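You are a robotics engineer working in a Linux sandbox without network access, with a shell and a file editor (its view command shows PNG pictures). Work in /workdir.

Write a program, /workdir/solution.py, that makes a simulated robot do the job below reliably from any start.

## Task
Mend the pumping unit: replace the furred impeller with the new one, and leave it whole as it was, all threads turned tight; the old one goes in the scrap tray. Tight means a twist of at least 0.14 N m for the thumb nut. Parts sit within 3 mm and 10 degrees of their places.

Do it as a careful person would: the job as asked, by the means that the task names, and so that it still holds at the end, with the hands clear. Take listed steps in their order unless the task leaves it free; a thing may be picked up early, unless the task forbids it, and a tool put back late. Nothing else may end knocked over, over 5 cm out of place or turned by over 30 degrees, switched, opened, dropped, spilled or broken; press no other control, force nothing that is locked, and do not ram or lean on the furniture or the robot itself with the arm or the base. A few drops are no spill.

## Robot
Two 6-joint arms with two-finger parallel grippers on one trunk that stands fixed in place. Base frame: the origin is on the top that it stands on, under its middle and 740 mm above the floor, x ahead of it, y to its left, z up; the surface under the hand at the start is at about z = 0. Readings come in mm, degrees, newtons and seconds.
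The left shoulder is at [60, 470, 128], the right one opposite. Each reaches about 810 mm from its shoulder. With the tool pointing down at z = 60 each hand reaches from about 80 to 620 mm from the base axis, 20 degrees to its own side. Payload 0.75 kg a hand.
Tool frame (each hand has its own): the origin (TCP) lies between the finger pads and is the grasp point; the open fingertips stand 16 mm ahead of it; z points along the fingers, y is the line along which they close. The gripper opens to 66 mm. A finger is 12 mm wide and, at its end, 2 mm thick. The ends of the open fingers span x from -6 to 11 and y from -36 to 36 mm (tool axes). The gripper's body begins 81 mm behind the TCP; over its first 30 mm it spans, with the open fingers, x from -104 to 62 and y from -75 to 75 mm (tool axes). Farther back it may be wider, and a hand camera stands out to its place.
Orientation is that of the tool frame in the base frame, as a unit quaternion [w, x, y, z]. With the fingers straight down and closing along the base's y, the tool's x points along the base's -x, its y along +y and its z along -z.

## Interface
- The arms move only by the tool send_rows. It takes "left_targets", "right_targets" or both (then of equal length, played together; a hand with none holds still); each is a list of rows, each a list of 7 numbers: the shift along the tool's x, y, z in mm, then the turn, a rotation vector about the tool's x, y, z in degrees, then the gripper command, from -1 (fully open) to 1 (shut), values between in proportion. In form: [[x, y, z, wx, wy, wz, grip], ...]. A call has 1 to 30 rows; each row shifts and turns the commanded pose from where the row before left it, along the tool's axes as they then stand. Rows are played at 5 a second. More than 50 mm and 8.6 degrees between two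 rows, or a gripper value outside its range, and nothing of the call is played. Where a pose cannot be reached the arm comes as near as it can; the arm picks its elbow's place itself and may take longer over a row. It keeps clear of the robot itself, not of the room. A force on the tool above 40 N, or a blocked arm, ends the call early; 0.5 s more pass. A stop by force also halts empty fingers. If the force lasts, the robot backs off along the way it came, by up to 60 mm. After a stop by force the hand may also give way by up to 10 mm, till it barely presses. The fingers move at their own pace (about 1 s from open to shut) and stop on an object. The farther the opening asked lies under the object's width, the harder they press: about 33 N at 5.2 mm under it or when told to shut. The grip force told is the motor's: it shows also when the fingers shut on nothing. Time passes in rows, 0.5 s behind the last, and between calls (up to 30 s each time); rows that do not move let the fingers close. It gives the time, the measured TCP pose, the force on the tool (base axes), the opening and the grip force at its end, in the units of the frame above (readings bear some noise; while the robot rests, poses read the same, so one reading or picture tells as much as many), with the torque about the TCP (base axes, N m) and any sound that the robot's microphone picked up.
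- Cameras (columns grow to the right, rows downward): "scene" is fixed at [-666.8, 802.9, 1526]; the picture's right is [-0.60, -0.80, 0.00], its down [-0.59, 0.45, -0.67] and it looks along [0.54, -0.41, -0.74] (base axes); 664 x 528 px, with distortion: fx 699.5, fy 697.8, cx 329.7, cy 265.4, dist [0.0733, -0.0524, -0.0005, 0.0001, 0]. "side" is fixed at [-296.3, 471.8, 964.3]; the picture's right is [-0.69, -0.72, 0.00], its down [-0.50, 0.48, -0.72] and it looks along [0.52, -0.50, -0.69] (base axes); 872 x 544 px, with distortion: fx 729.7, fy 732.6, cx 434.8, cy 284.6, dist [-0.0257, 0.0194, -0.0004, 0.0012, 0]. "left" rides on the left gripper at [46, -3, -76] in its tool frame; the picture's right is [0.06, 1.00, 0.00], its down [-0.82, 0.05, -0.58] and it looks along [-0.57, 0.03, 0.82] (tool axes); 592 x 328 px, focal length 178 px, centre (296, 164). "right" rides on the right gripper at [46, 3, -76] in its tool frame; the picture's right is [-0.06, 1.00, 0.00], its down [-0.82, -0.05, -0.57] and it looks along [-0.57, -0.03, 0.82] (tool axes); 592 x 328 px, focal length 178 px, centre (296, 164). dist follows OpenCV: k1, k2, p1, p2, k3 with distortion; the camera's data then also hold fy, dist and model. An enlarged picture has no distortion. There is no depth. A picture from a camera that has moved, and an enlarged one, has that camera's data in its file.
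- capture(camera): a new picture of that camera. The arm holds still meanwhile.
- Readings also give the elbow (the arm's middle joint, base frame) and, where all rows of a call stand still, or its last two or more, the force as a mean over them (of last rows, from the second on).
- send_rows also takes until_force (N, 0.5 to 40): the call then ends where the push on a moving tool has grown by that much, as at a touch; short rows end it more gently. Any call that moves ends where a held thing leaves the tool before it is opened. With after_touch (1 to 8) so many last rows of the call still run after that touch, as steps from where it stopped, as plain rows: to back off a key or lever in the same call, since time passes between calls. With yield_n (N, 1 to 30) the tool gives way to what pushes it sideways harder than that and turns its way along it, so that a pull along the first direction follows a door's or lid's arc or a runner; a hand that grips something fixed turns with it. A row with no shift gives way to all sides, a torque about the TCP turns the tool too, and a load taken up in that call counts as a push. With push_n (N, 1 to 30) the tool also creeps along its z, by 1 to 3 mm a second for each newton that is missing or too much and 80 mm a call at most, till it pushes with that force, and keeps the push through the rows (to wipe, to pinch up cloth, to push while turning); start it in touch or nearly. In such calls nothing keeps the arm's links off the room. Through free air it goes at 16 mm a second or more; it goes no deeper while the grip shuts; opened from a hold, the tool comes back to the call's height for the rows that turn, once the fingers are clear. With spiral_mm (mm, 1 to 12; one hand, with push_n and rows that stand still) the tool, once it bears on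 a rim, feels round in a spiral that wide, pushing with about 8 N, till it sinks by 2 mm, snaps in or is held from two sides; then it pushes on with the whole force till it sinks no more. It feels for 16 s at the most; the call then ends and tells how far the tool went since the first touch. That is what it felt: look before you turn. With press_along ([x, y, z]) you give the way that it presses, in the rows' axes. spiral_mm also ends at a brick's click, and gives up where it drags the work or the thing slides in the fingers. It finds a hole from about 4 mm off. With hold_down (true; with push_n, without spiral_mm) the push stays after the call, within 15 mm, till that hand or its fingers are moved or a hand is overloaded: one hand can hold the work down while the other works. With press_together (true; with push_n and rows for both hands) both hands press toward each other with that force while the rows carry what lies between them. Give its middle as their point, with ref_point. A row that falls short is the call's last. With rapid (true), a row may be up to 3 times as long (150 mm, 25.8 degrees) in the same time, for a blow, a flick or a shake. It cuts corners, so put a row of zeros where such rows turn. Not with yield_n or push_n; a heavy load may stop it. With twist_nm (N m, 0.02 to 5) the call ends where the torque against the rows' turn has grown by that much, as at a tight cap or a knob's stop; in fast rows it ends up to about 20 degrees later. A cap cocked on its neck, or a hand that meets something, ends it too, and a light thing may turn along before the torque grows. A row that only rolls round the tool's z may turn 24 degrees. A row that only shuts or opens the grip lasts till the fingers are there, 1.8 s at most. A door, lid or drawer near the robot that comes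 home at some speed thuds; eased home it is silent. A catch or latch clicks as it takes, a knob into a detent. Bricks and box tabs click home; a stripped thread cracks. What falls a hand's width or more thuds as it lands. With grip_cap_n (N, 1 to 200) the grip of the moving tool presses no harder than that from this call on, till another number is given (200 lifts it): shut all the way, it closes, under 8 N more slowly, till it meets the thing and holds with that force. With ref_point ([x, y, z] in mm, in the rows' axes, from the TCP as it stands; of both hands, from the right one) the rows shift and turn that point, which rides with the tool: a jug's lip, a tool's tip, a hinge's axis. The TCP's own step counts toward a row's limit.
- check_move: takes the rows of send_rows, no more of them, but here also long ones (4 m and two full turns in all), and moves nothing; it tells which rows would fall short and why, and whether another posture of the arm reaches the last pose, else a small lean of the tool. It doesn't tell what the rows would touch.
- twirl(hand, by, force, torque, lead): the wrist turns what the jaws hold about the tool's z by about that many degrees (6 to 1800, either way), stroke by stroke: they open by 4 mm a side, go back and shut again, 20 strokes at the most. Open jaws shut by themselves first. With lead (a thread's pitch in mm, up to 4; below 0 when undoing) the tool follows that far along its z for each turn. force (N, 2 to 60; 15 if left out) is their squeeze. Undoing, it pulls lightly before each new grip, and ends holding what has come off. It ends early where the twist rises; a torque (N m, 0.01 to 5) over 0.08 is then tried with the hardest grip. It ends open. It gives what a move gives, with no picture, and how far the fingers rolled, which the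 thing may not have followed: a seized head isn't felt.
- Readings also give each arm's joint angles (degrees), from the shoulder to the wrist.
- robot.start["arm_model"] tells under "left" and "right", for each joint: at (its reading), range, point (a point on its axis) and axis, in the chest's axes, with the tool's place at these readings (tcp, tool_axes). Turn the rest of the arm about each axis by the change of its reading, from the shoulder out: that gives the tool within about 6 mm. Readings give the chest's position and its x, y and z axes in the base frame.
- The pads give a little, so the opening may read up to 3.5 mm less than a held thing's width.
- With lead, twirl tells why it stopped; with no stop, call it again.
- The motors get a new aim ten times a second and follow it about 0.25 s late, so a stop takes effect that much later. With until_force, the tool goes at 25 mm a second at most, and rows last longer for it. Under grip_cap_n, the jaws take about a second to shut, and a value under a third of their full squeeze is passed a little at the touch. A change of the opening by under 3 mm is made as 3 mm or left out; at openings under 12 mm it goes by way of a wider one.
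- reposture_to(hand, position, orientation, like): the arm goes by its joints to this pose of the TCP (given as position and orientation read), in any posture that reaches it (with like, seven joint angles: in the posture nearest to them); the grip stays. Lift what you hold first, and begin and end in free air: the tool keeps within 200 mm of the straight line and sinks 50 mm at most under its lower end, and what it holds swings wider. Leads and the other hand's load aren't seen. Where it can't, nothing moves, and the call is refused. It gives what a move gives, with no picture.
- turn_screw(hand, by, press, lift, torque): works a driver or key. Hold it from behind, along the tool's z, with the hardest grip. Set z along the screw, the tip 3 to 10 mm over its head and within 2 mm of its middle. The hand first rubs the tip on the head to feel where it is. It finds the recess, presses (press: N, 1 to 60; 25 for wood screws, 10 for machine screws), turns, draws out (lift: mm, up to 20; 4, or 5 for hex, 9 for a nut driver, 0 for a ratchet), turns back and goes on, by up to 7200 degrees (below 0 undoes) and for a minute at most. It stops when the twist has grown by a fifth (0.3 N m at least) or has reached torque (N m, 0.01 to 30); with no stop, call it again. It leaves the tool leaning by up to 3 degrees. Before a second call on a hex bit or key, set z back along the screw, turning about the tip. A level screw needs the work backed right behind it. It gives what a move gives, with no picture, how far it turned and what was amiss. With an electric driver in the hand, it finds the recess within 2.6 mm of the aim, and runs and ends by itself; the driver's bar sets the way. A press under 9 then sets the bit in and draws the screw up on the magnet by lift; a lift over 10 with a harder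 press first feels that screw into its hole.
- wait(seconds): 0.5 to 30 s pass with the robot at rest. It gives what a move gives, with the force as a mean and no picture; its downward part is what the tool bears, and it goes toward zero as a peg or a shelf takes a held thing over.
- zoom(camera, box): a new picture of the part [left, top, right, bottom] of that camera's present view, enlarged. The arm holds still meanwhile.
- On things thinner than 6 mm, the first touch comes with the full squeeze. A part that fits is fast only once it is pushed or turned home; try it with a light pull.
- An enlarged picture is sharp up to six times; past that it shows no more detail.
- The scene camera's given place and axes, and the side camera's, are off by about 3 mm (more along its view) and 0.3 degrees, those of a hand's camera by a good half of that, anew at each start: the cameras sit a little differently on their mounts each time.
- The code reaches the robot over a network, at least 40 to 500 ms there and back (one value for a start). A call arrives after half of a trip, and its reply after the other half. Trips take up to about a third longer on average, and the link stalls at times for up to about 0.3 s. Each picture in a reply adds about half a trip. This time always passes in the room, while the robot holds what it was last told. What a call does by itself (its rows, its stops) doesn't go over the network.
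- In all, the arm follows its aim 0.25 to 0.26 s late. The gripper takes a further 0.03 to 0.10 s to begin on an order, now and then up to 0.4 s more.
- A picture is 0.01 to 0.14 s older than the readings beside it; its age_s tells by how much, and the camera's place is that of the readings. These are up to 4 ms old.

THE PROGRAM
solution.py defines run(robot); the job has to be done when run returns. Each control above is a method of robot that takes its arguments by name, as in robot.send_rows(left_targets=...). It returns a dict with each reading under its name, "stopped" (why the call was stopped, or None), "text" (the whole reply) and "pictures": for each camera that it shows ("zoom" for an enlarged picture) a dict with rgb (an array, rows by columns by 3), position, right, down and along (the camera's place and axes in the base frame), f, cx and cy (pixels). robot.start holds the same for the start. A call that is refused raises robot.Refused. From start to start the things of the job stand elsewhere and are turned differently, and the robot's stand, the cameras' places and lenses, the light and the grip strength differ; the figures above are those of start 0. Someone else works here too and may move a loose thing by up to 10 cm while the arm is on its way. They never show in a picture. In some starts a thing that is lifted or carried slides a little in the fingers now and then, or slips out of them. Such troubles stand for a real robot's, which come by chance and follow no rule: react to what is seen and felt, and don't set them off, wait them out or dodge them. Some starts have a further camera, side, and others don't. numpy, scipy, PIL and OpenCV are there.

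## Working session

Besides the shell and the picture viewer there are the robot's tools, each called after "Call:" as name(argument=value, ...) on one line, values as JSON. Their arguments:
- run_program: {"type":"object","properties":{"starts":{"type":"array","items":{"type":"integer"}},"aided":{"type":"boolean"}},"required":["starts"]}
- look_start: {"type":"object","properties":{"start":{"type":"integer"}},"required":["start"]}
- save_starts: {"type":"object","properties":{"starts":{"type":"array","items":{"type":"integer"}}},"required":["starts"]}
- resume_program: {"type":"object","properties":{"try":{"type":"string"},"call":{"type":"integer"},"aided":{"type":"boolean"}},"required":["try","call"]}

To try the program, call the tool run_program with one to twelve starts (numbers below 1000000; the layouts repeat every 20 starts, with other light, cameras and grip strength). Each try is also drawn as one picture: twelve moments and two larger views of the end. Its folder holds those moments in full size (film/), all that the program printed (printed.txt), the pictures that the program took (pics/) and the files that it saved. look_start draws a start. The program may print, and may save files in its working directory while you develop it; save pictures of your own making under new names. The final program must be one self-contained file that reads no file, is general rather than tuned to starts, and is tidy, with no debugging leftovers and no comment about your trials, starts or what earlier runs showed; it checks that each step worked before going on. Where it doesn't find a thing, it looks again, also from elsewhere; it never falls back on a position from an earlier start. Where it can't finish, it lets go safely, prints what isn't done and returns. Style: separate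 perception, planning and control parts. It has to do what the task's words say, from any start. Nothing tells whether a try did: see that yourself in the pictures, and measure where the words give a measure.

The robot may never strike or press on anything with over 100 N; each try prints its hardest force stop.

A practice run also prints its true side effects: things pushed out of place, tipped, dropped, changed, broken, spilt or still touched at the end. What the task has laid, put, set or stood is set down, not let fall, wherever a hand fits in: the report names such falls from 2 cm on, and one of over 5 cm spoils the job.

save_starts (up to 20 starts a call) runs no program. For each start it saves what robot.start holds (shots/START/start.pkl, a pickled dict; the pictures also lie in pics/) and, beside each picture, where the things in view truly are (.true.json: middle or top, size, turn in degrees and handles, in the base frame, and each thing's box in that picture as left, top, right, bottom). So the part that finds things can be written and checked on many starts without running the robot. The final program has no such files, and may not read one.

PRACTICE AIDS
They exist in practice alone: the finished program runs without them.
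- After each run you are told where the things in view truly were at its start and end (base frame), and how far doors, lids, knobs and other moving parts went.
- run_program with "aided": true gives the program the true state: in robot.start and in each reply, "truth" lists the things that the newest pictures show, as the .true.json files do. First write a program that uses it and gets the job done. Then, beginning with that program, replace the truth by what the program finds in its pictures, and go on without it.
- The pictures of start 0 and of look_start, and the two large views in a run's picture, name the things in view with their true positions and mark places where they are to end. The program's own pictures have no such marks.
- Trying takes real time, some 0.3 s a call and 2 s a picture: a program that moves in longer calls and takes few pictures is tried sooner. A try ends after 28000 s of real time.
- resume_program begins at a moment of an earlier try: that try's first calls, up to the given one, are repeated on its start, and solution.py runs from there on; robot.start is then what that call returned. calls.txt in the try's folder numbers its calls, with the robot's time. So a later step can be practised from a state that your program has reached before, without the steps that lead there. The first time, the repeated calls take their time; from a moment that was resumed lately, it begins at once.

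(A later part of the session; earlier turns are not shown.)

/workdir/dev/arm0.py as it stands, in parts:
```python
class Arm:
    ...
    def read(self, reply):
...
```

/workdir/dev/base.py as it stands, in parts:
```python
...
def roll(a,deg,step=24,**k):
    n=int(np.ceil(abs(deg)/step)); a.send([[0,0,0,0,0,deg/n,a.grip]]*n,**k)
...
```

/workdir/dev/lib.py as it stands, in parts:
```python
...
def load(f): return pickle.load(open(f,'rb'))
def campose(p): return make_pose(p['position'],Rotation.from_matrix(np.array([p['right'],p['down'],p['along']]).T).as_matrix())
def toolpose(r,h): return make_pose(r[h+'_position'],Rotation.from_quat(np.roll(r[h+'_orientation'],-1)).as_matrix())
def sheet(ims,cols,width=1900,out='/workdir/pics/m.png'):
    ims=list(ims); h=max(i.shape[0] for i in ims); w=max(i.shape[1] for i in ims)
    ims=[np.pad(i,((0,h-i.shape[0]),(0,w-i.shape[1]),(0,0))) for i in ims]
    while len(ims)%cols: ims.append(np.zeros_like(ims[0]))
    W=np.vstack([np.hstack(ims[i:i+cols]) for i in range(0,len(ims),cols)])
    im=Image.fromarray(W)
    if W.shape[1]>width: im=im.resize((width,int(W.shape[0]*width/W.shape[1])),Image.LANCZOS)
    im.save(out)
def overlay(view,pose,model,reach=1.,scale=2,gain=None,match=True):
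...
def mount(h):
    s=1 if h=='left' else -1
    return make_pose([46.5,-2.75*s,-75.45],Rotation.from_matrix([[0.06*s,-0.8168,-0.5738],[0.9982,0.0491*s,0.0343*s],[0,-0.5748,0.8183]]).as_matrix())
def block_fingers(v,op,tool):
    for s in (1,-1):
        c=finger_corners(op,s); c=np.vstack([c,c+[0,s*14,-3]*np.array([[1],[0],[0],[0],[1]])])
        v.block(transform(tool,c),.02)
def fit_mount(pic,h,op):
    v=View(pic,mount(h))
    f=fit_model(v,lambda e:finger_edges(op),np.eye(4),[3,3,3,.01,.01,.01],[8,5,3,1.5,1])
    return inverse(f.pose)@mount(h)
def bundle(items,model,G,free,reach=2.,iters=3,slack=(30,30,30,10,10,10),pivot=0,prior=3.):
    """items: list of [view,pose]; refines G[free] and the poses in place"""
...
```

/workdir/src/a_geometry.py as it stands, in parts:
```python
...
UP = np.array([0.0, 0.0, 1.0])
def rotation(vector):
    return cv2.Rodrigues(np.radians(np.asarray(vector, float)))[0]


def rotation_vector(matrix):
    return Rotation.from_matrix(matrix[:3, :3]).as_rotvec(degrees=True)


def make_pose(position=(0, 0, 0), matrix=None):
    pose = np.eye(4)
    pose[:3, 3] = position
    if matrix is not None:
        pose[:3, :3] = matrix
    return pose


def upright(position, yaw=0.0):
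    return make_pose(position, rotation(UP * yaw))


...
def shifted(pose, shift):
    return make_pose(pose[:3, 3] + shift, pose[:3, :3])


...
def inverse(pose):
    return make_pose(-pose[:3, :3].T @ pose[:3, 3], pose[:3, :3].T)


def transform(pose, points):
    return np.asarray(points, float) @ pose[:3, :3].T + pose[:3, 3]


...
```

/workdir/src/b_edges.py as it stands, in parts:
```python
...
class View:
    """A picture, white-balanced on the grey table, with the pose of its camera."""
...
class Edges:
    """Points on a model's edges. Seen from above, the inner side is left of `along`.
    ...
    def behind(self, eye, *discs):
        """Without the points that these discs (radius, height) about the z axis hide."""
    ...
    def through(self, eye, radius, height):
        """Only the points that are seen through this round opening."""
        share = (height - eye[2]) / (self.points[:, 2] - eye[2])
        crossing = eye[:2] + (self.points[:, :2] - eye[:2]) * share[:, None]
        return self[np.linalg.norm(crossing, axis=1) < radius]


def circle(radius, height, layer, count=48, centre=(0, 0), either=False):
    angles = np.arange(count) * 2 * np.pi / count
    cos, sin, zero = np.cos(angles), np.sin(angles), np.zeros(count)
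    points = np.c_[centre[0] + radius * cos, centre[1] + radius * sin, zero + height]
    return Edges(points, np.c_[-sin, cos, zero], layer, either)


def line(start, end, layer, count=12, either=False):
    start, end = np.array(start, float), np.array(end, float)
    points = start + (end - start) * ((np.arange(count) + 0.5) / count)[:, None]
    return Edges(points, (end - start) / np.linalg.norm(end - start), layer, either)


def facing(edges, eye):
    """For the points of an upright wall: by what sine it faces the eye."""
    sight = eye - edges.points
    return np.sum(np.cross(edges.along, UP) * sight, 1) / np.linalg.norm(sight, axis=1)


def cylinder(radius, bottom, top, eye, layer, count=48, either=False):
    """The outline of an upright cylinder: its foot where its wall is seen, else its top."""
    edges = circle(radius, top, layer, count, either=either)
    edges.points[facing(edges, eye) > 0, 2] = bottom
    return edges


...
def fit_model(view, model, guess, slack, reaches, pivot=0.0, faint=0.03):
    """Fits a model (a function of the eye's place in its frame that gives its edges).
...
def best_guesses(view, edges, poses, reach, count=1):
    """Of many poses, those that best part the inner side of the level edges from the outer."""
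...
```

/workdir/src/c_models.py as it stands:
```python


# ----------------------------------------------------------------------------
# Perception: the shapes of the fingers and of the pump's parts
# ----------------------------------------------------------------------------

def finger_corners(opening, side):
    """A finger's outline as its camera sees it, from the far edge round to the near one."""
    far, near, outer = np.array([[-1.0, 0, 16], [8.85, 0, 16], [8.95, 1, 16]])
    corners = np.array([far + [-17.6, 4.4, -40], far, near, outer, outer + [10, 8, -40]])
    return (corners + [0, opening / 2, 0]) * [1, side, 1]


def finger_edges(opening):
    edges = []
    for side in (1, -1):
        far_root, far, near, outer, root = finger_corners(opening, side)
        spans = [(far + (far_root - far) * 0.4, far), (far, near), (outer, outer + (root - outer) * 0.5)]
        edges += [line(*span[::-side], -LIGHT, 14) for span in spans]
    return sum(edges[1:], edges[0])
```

View /workdir/pics/m.png

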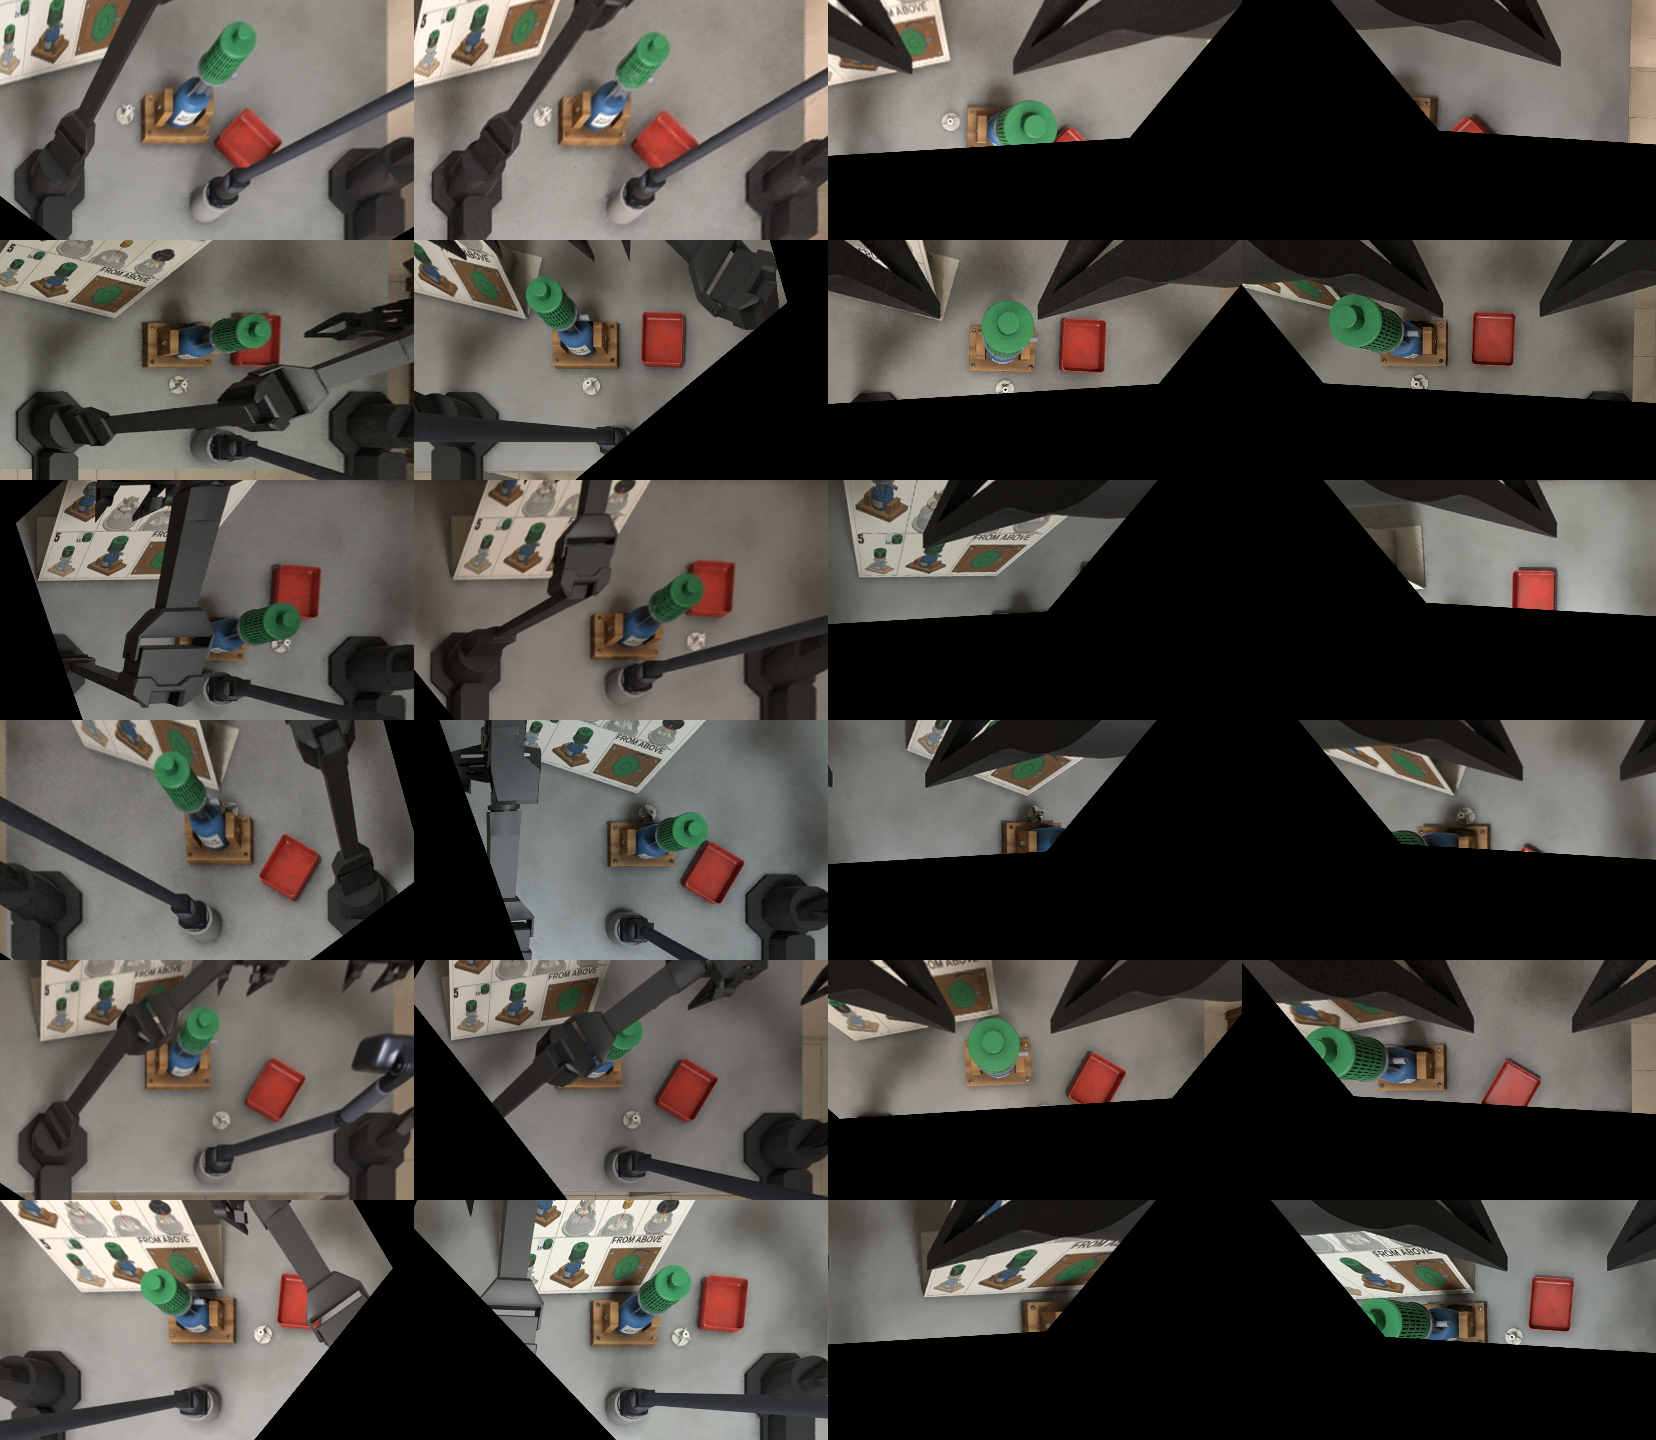

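```bash
cd /workdir && sed -i 's/\[\[-1.0, 0, 16\], \[8.85, 0, 16\], \[8.95, 1, 16\]\]/[[-2.0, 0, 16], [7.85, 0, 16], [7.95, 1, 16]]/' src/c_models.py && head -5 runs/026_start9/calls.txt; ls runs/026_start9/pics | head; cat > dev/t6.py <<'E'
exec(open('/workdir/dev/lib.py').read())
for n in range(6):
    st=load(f'/workdir/shots/{n}/start.pkl')
    for h in ('left','right'):
        M=inverse(toolpose(st,h))@campose(st['pictures'][h]); print(n,h,M[:3,3],rotation_vector(inverse(mount(h))@M),st['pictures'][h]['f'],st['pictures'][h]['cx'],st['pictures'][h]['rgb'].shape)
print(st.keys()); print(st['pictures']['left']['right'],st['left_orientation'])
print(np.array(st['arm_model']['left']['range']))
ims=[load(f'/workdir/runs/028_start13/{k}.pkl')['pic']['rgb'] for k in ('gr0','gr1','gr2','gr3','gs0','gs1','gs2','gs3')]
sheet([np.clip(i*1.6,0,255).astype(np.uint8) for i in ims],4)
E
python dev/t6.py
```

```text
1 3.4 s send_rows
2 4.7 s send_rows
3 5.7 s send_rows
4 7.4 s send_rows
5 8.4 s send_rows
403_zoom.json
403_zoom.png
415_zoom.json
415_zoom.png
420_zoom.json
420_zoom.png
428_zoom.json
428_zoom.png
431_zoom.json
431_zoom.png
0 left [ 45.95  -2.64 -76.43] [ 0.07  0.03 -0.06] 177.9 296.0 (328, 592, 3)
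0 right [ 46.65   2.75 -75.44] [ 0.08  0.04 -0.12] 177.9 296.0 (328, 592, 3)
1 left [ 46.16  -1.89 -76.34] [ 0.08 -0.09  0.08] 177.9 296.0 (328, 592, 3)
1 right [ 46.21   2.81 -75.53] [ 0.04 -0.09  0.08] 177.9 296.0 (328, 592, 3)
2 left [ 46.06  -3.69 -76.74] [-0.17 -0.03 -0.09] 177.9 296.0 (328, 592, 3)
2 right [ 46.8    2.69 -75.42] [-0.13  0.05 -0.04] 177.9 296.0 (328, 592, 3)
3 left [ 46.82  -3.51 -76.23] [-0.   -0.03  0.09] 177.9 296.0 (328, 592, 3)
3 right [ 46.39   3.04 -75.03] [-0.03 -0.02  0.09] 177.9 296.0 (328, 592, 3)
4 left [ 47.15  -3.24 -76.62] [ 0.08 -0.05  0.04] 177.9 296.0 (328, 592, 3)
4 right [ 46.8    2.89 -75.25] [-0.12  0.    0.09] 177.9 296.0 (328, 592, 3)
5 left [ 46.2   -3.13 -76.34] [ 0.02  0.03 -0.01] 177.9 296.0 (328, 592, 3)
5 right [ 46.45   2.64 -75.54] [0.02 0.07 0.05] 177.9 296.0 (328, 592, 3)
dict_keys(['stopped', 'text', 't', 'left_position', 'left_orientation', 'left_contact_force', 'left_ft_torque', 'left_opening', 'left_finger_force', 'left_joint angles', 'left_elbow', 'right_position', 'right_orientation', 'right_contact_force', 'right_ft_torque', 'right_opening', 'right_finger_force', 'right_joint angles', 'right_elbow', 'chest position', 'chest axes', 'pictures', 'arm_model'])
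[-0.06  1.    0.  ] [-0.004, 0.002, 1.0, 0.001]
[[-175.  175.]
 [-104.   70.]
 [   0.    0.]
 [   2.  178.]
 [-175.  175.]
 [-105.  126.]
 [-175.  175.]]
```

View /workdir/pics/m.png

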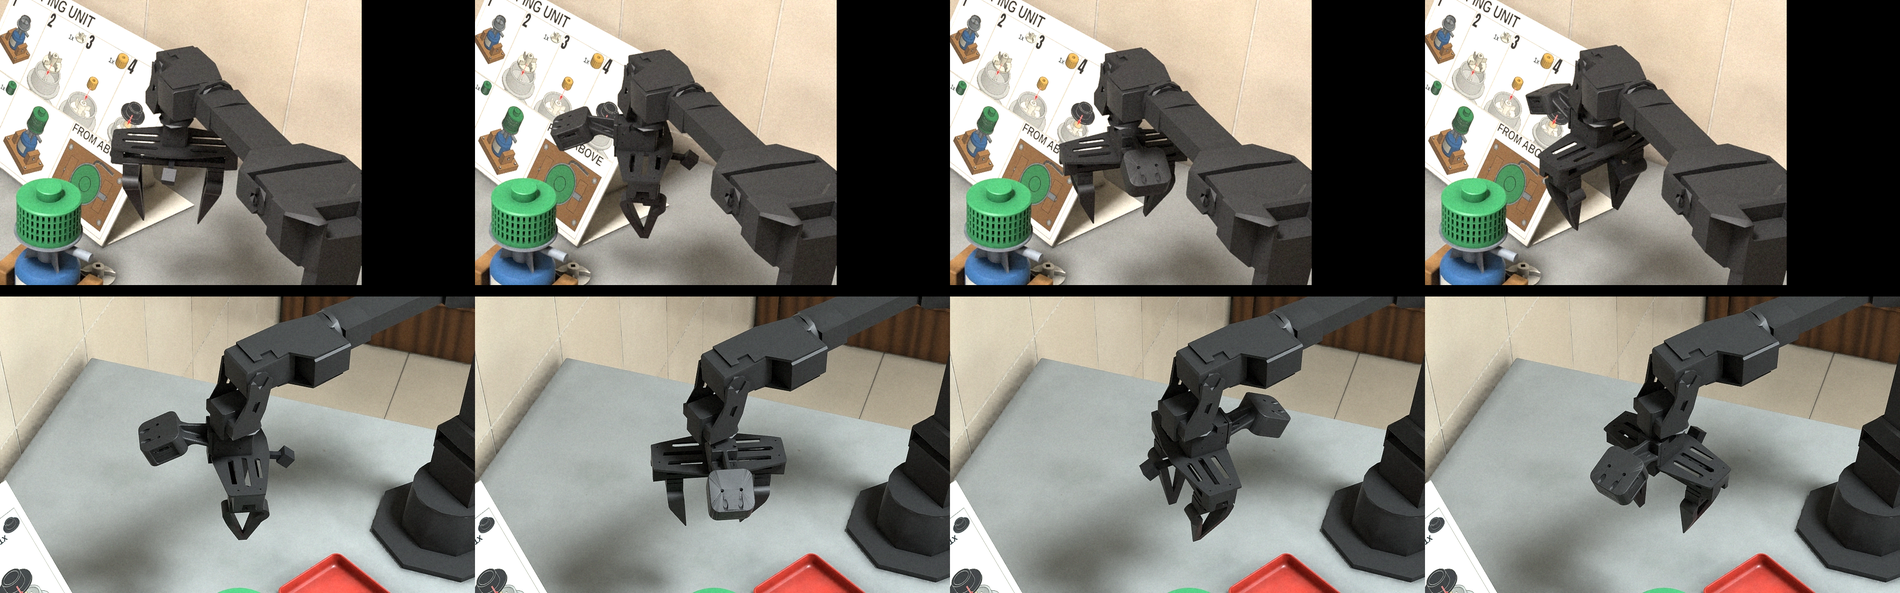

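```bash
cd /workdir && cat > dev/gm.py <<'E'
G=dict(bx=65.25,by=95.,bz=17.7,b0=7.,px=50.25,py=82.2,pz=20.1,pr=6.6,
 sR=42.4,stop=54,slip=52,kr=16.7,ktop=68,
 Ro=36,Ri=32,rim=161,Rf=47,fz=134,fz0=131,
 cR=36,c0=7,c1=11,nR=21,nb=16,ctop=24,
 tR=10.7,ttop=13,tb=2.7,
 iR=26,i0=0,i1=2.5,hR=9,htop=21,sq=3.6,seat=142)
def join(s): return sum(s[1:],s[0])
def lift(e,z): return Edges(e.points+UP*z,e.along,e.layer,e.either)
def board(eye,G=G):
    c=np.array([[1,-1],[1,1],[-1,1],[-1,-1]])*[G['bx'],G['by']]
    e=join([line([*(a+(b-a)*.05),G['bz']],[*(b+(a-b)*.05),G['bz']],WARM,n) for a,b,n in zip(c,np.roll(c,-1,0),(36,24,36,24))])
    e.points[facing(e,eye)>0,2]=G['b0']
    e=e+join([circle(G['pr'],G['pz'],-WARM,10,(x*G['px'],y*G['py'])) for x in (1,-1) for y in (1,-1)])
    return e.behind(eye,(38,162),(50,134),(53,95),(53,55))
def flange(eye,G=G):
    e=cylinder(G['Rf'],G['fz0'],G['fz'],eye,-WARM,60)
    return e.behind(eye,(38,161),(38,150),(38,140))
def housing(eye,G=G):
    o=circle(G['Ro'],G['rim'],LIGHT,60,either=True)
    return o+circle(G['Ri'],G['rim'],-LIGHT,60)
def cover(eye,G=G):
    return cylinder(G['cR'],G['c0'],G['c1'],eye,-LIGHT,60).behind(eye,(22,24))+circle(G['nR'],G['ctop'],LIGHT,36,either=True)+circle(G['nb'],G['ctop'],LIGHT,36,either=True)
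def strainer(eye,G=G):
    e=circle(G['sR'],G['stop'],GREEN,72)
    return e[facing(e,eye)<-0.05]+circle(G['kr'],G['ktop'],LIGHT,36,either=True)
def nut(eye,G=G):
    e=circle(G['tR'],G['ttop'],WARM,54)
    return e[facing(e,eye)<0.15]+circle(G['tb'],G['ttop'],LIGHT,12,either=True)
def impeller(eye,G=G,layer=LIGHT,hole=True):
    e=cylinder(G['iR'],G['i0'],G['i1'],eye,layer,60).behind(eye,(10,21))+circle(G['hR'],G['htop'],LIGHT,24,either=True)
    c=np.array([[1,-1],[1,1],[-1,1],[-1,-1]])*G['sq']
    if hole: e=e+join([line([*(a+(b-a)*.15),G['htop']],[*(b+(a-b)*.15),G['htop']],-LIGHT,6) for a,b in zip(c,np.roll(c,-1,0))])
    return e
def at(m,z,**k): return lambda eye,G=G: lift(m(eye-UP*z,G,**k),z)
def pump_cover(eye,G=G): return board(eye,G)+flange(eye,G)+at(cover,154)(eye,G)
def pump_open(eye,G=G): return board(eye,G)+flange(eye,G)+housing(eye,G)
def pump_nut(eye,G=G): return pump_open(eye,G)+at(nut,163)(eye,G)
def pump_new(eye,G=G): return pump_open(eye,G)+at(impeller,G['seat'],hole=False)(eye,G).through(eye,31,161)
def pump_old(eye,G=G): return pump_open(eye,G)+at(impeller,G['seat'],hole=False,layer=WARM)(eye,G).through(eye,31,161)
def pump_strainer(eye,G=G): return board(eye,G).behind(eye,(45,188))+at(strainer,134)(eye,G)
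def about(guess,x,pivot):
    t=rotation(x[3:]); return guess@make_pose(np.array(x[:3])+pivot*(UP-t[:,2]),t)
E
cat > dev/t7.py <<'E'
exec(open('/workdir/dev/lib.py').read()); exec(open('/workdir/dev/gm.py').read())
st=load('/workdir/shots/9/start.pkl')
M=fit_mount(st['pictures']['left'],'left',st['left_opening']); print(M[:3,3])
def view(name):
    d=load(f'/workdir/runs/{name[:3]}_start9/{name[4:]}.pkl')
    if name.endswith('s'): return View(d['pic']),d
    T=toolpose(d['state'],'left'); v=View(d['pic'],T@M); block_fingers(v,d['state']['left_opening'],T); return v,d
items=[]
for name,m in [('005 b3z',pump_cover),('026 k2',pump_cover),('005 b3s',pump_cover),('012 c3z',pump_nut),('012 c3s',pump_nut),('015 f2',pump_old),('015 f2s',pump_old),('018 f5s',pump_open),('022 i0',pump_new),('022 i3s',pump_new),('026 k5',pump_strainer),('024 j2s',pump_nut)]:
    v,d=view(name); g=upright([300,100,0]) if name.endswith('s') else about(upright([300,99,0]),[0,0,0,-.8,0,.7],170)
    sl=[8,8,8,.3,.3,.3] if name.endswith('s') else [4,4,4,1,1,1]
    import itertools
    e=m(transform(inverse(g),v.eye)); r=np.arange(-8,9,2.)
    gs=best_guesses(v,e,[shifted(g,s) for s in itertools.product(r,r,[-4,0,4])],2.5,5)
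    f=max((fit_model(v,m,g,sl,[3,2,1,.7],pivot=160) for g in gs),key=lambda f:f.count)
    print(name,f.share,f.count,transform(f.pose,[0,0,160]),rotation_vector(f.pose)); items.append([v,f.pose,m])
for r in (5,3,2,1.5,1):
    bundle(items,None,G,['Ro','Ri','rim','Rf','fz','fz0','cR','c0','c1','nR','nb','ctop','tR','ttop','tb','iR','i1','hR','htop','kr','ktop'],reach=r,pivot=160,slack=(30,30,30,.3,.3,.3),prior=1.)
sheet([overlay(v,p,m,scale=1,gain=1.1) for v,p,m in items],3)
E
python dev/t7.py
```

```text
[ 43.46  -0.5  -75.76]
005 b3z 0.635 127 [300.82  98.11 160.14] [-0.8  -0.13  0.81]
026 k2 0.7934782608695652 219 [301.73  97.98 159.79] [-0.74  0.03  0.78]
005 b3s 0.48130841121495327 103 [300.63 105.54 151.97] [ 0.02  0.15 -0.06]
012 c3z 0.6514522821576764 157 [300.93  98.13 157.28] [-0.53 -0.41  0.77]
012 c3s 0.5487804878048781 135 [302.13 106.61 146.97] [ 0.51 -0.43  0.04]
015 f2 0.5487179487179488 107 [300.52  98.27 159.99] [-0.79 -1.27  0.4 ]
015 f2s 0.4536082474226804 88 [300.78 105.6  148.79] [0.02 0.   0.  ]
018 f5s 0.6170212765957447 87 [301.02 105.81 148.43] [ 0.08 -0.02  0.  ]
022 i0 0.5423728813559322 96 [300.37  98.33 160.2 ] [-0.8  -2.02  1.45]
022 i3s 0.47619047619047616 100 [300.64 105.49 148.9 ] [ 0.15 -0.03  0.  ]
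026 k5 0.9010416666666666 173 [301.13  96.95 160.07] [-0.74 -0.18  0.86]
024 j2s 0.4723618090452261 94 [300.56 105.43 148.98] [0.09 0.04 0.  ]
med|r| 0.43 n 2303 Ro=35.92±0.03 Ri=31.68±0.03 rim=158.99±0.10 Rf=46.15±0.03 fz=134.28±0.14 fz0=130.97±0.15 cR=35.99±0.03 c0=4.35±0.14 c1=8.53±0.13 nR=21.12±0.02 nb=15.89±0.02 ctop=24.63±0.12 tR=11.12±0.03 ttop=11.81±0.12 tb=1.88±0.05 iR=25.95±0.03 i1=3.16±0.15 hR=8.84±0.02 htop=20.11±0.12 kr=16.45±0.05 ktop=68.70±0.28
med|r| 0.29 n 2260 Ro=36.07±0.02 Ri=31.90±0.03 rim=158.29±0.09 Rf=46.17±0.03 fz=134.04±0.13 fz0=131.28±0.12 cR=35.98±0.03 c0=4.44±0.13 c1=8.57±0.12 nR=21.11±0.02 nb=15.89±0.02 ctop=24.66±0.12 tR=11.25±0.02 ttop=11.64±0.10 tb=1.60±0.03 iR=25.96±0.03 i1=3.29±0.12 hR=8.88±0.02 htop=19.93±0.10 kr=16.50±0.05 ktop=68.74±0.28
med|r| 0.26 n 2233 Ro=36.08±0.02 Ri=31.95±0.02 rim=158.27±0.09 Rf=46.17±0.03 fz=134.00±0.13 fz0=131.24±0.11 cR=35.99±0.03 c0=4.41±0.13 c1=8.51±0.12 nR=21.12±0.02 nb=15.90±0.02 ctop=24.60±0.11 tR=11.31±0.03 ttop=11.70±0.10 tb=1.60±0.03 iR=25.97±0.03 i1=3.27±0.11 hR=8.92±0.02 htop=20.01±0.09 kr=16.56±0.06 ktop=68.78±0.29
med|r| 0.21 n 2168 Ro=36.07±0.02 Ri=31.97±0.02 rim=158.26±0.09 Rf=46.17±0.03 fz=133.98±0.13 fz0=131.23±0.11 cR=36.00±0.03 c0=4.40±0.13 c1=8.48±0.13 nR=21.13±0.02 nb=15.90±0.02 ctop=24.58±0.12 tR=11.33±0.03 ttop=11.79±0.10 tb=1.64±0.03 iR=25.98±0.03 i1=3.25±0.11 hR=8.97±0.02 htop=20.09±0.09 kr=16.59±0.06 ktop=68.86±0.29
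med|r| 0.19 n 2095 Ro=36.07±0.03 Ri=31.98±0.02 rim=158.28±0.09 Rf=46.16±0.04 fz=133.98±0.14 fz0=131.23±0.12 cR=36.00±0.04 c0=4.41±0.14 c1=8.47±0.13 nR=21.14±0.03 nb=15.90±0.02 ctop=24.57±0.12 tR=11.34±0.03 ttop=11.83±0.10 tb=1.65±0.03 iR=26.00±0.03 i1=3.24±0.12 hR=9.01±0.02 htop=20.15±0.10 kr=16.62±0.06 ktop=68.95±0.30
```

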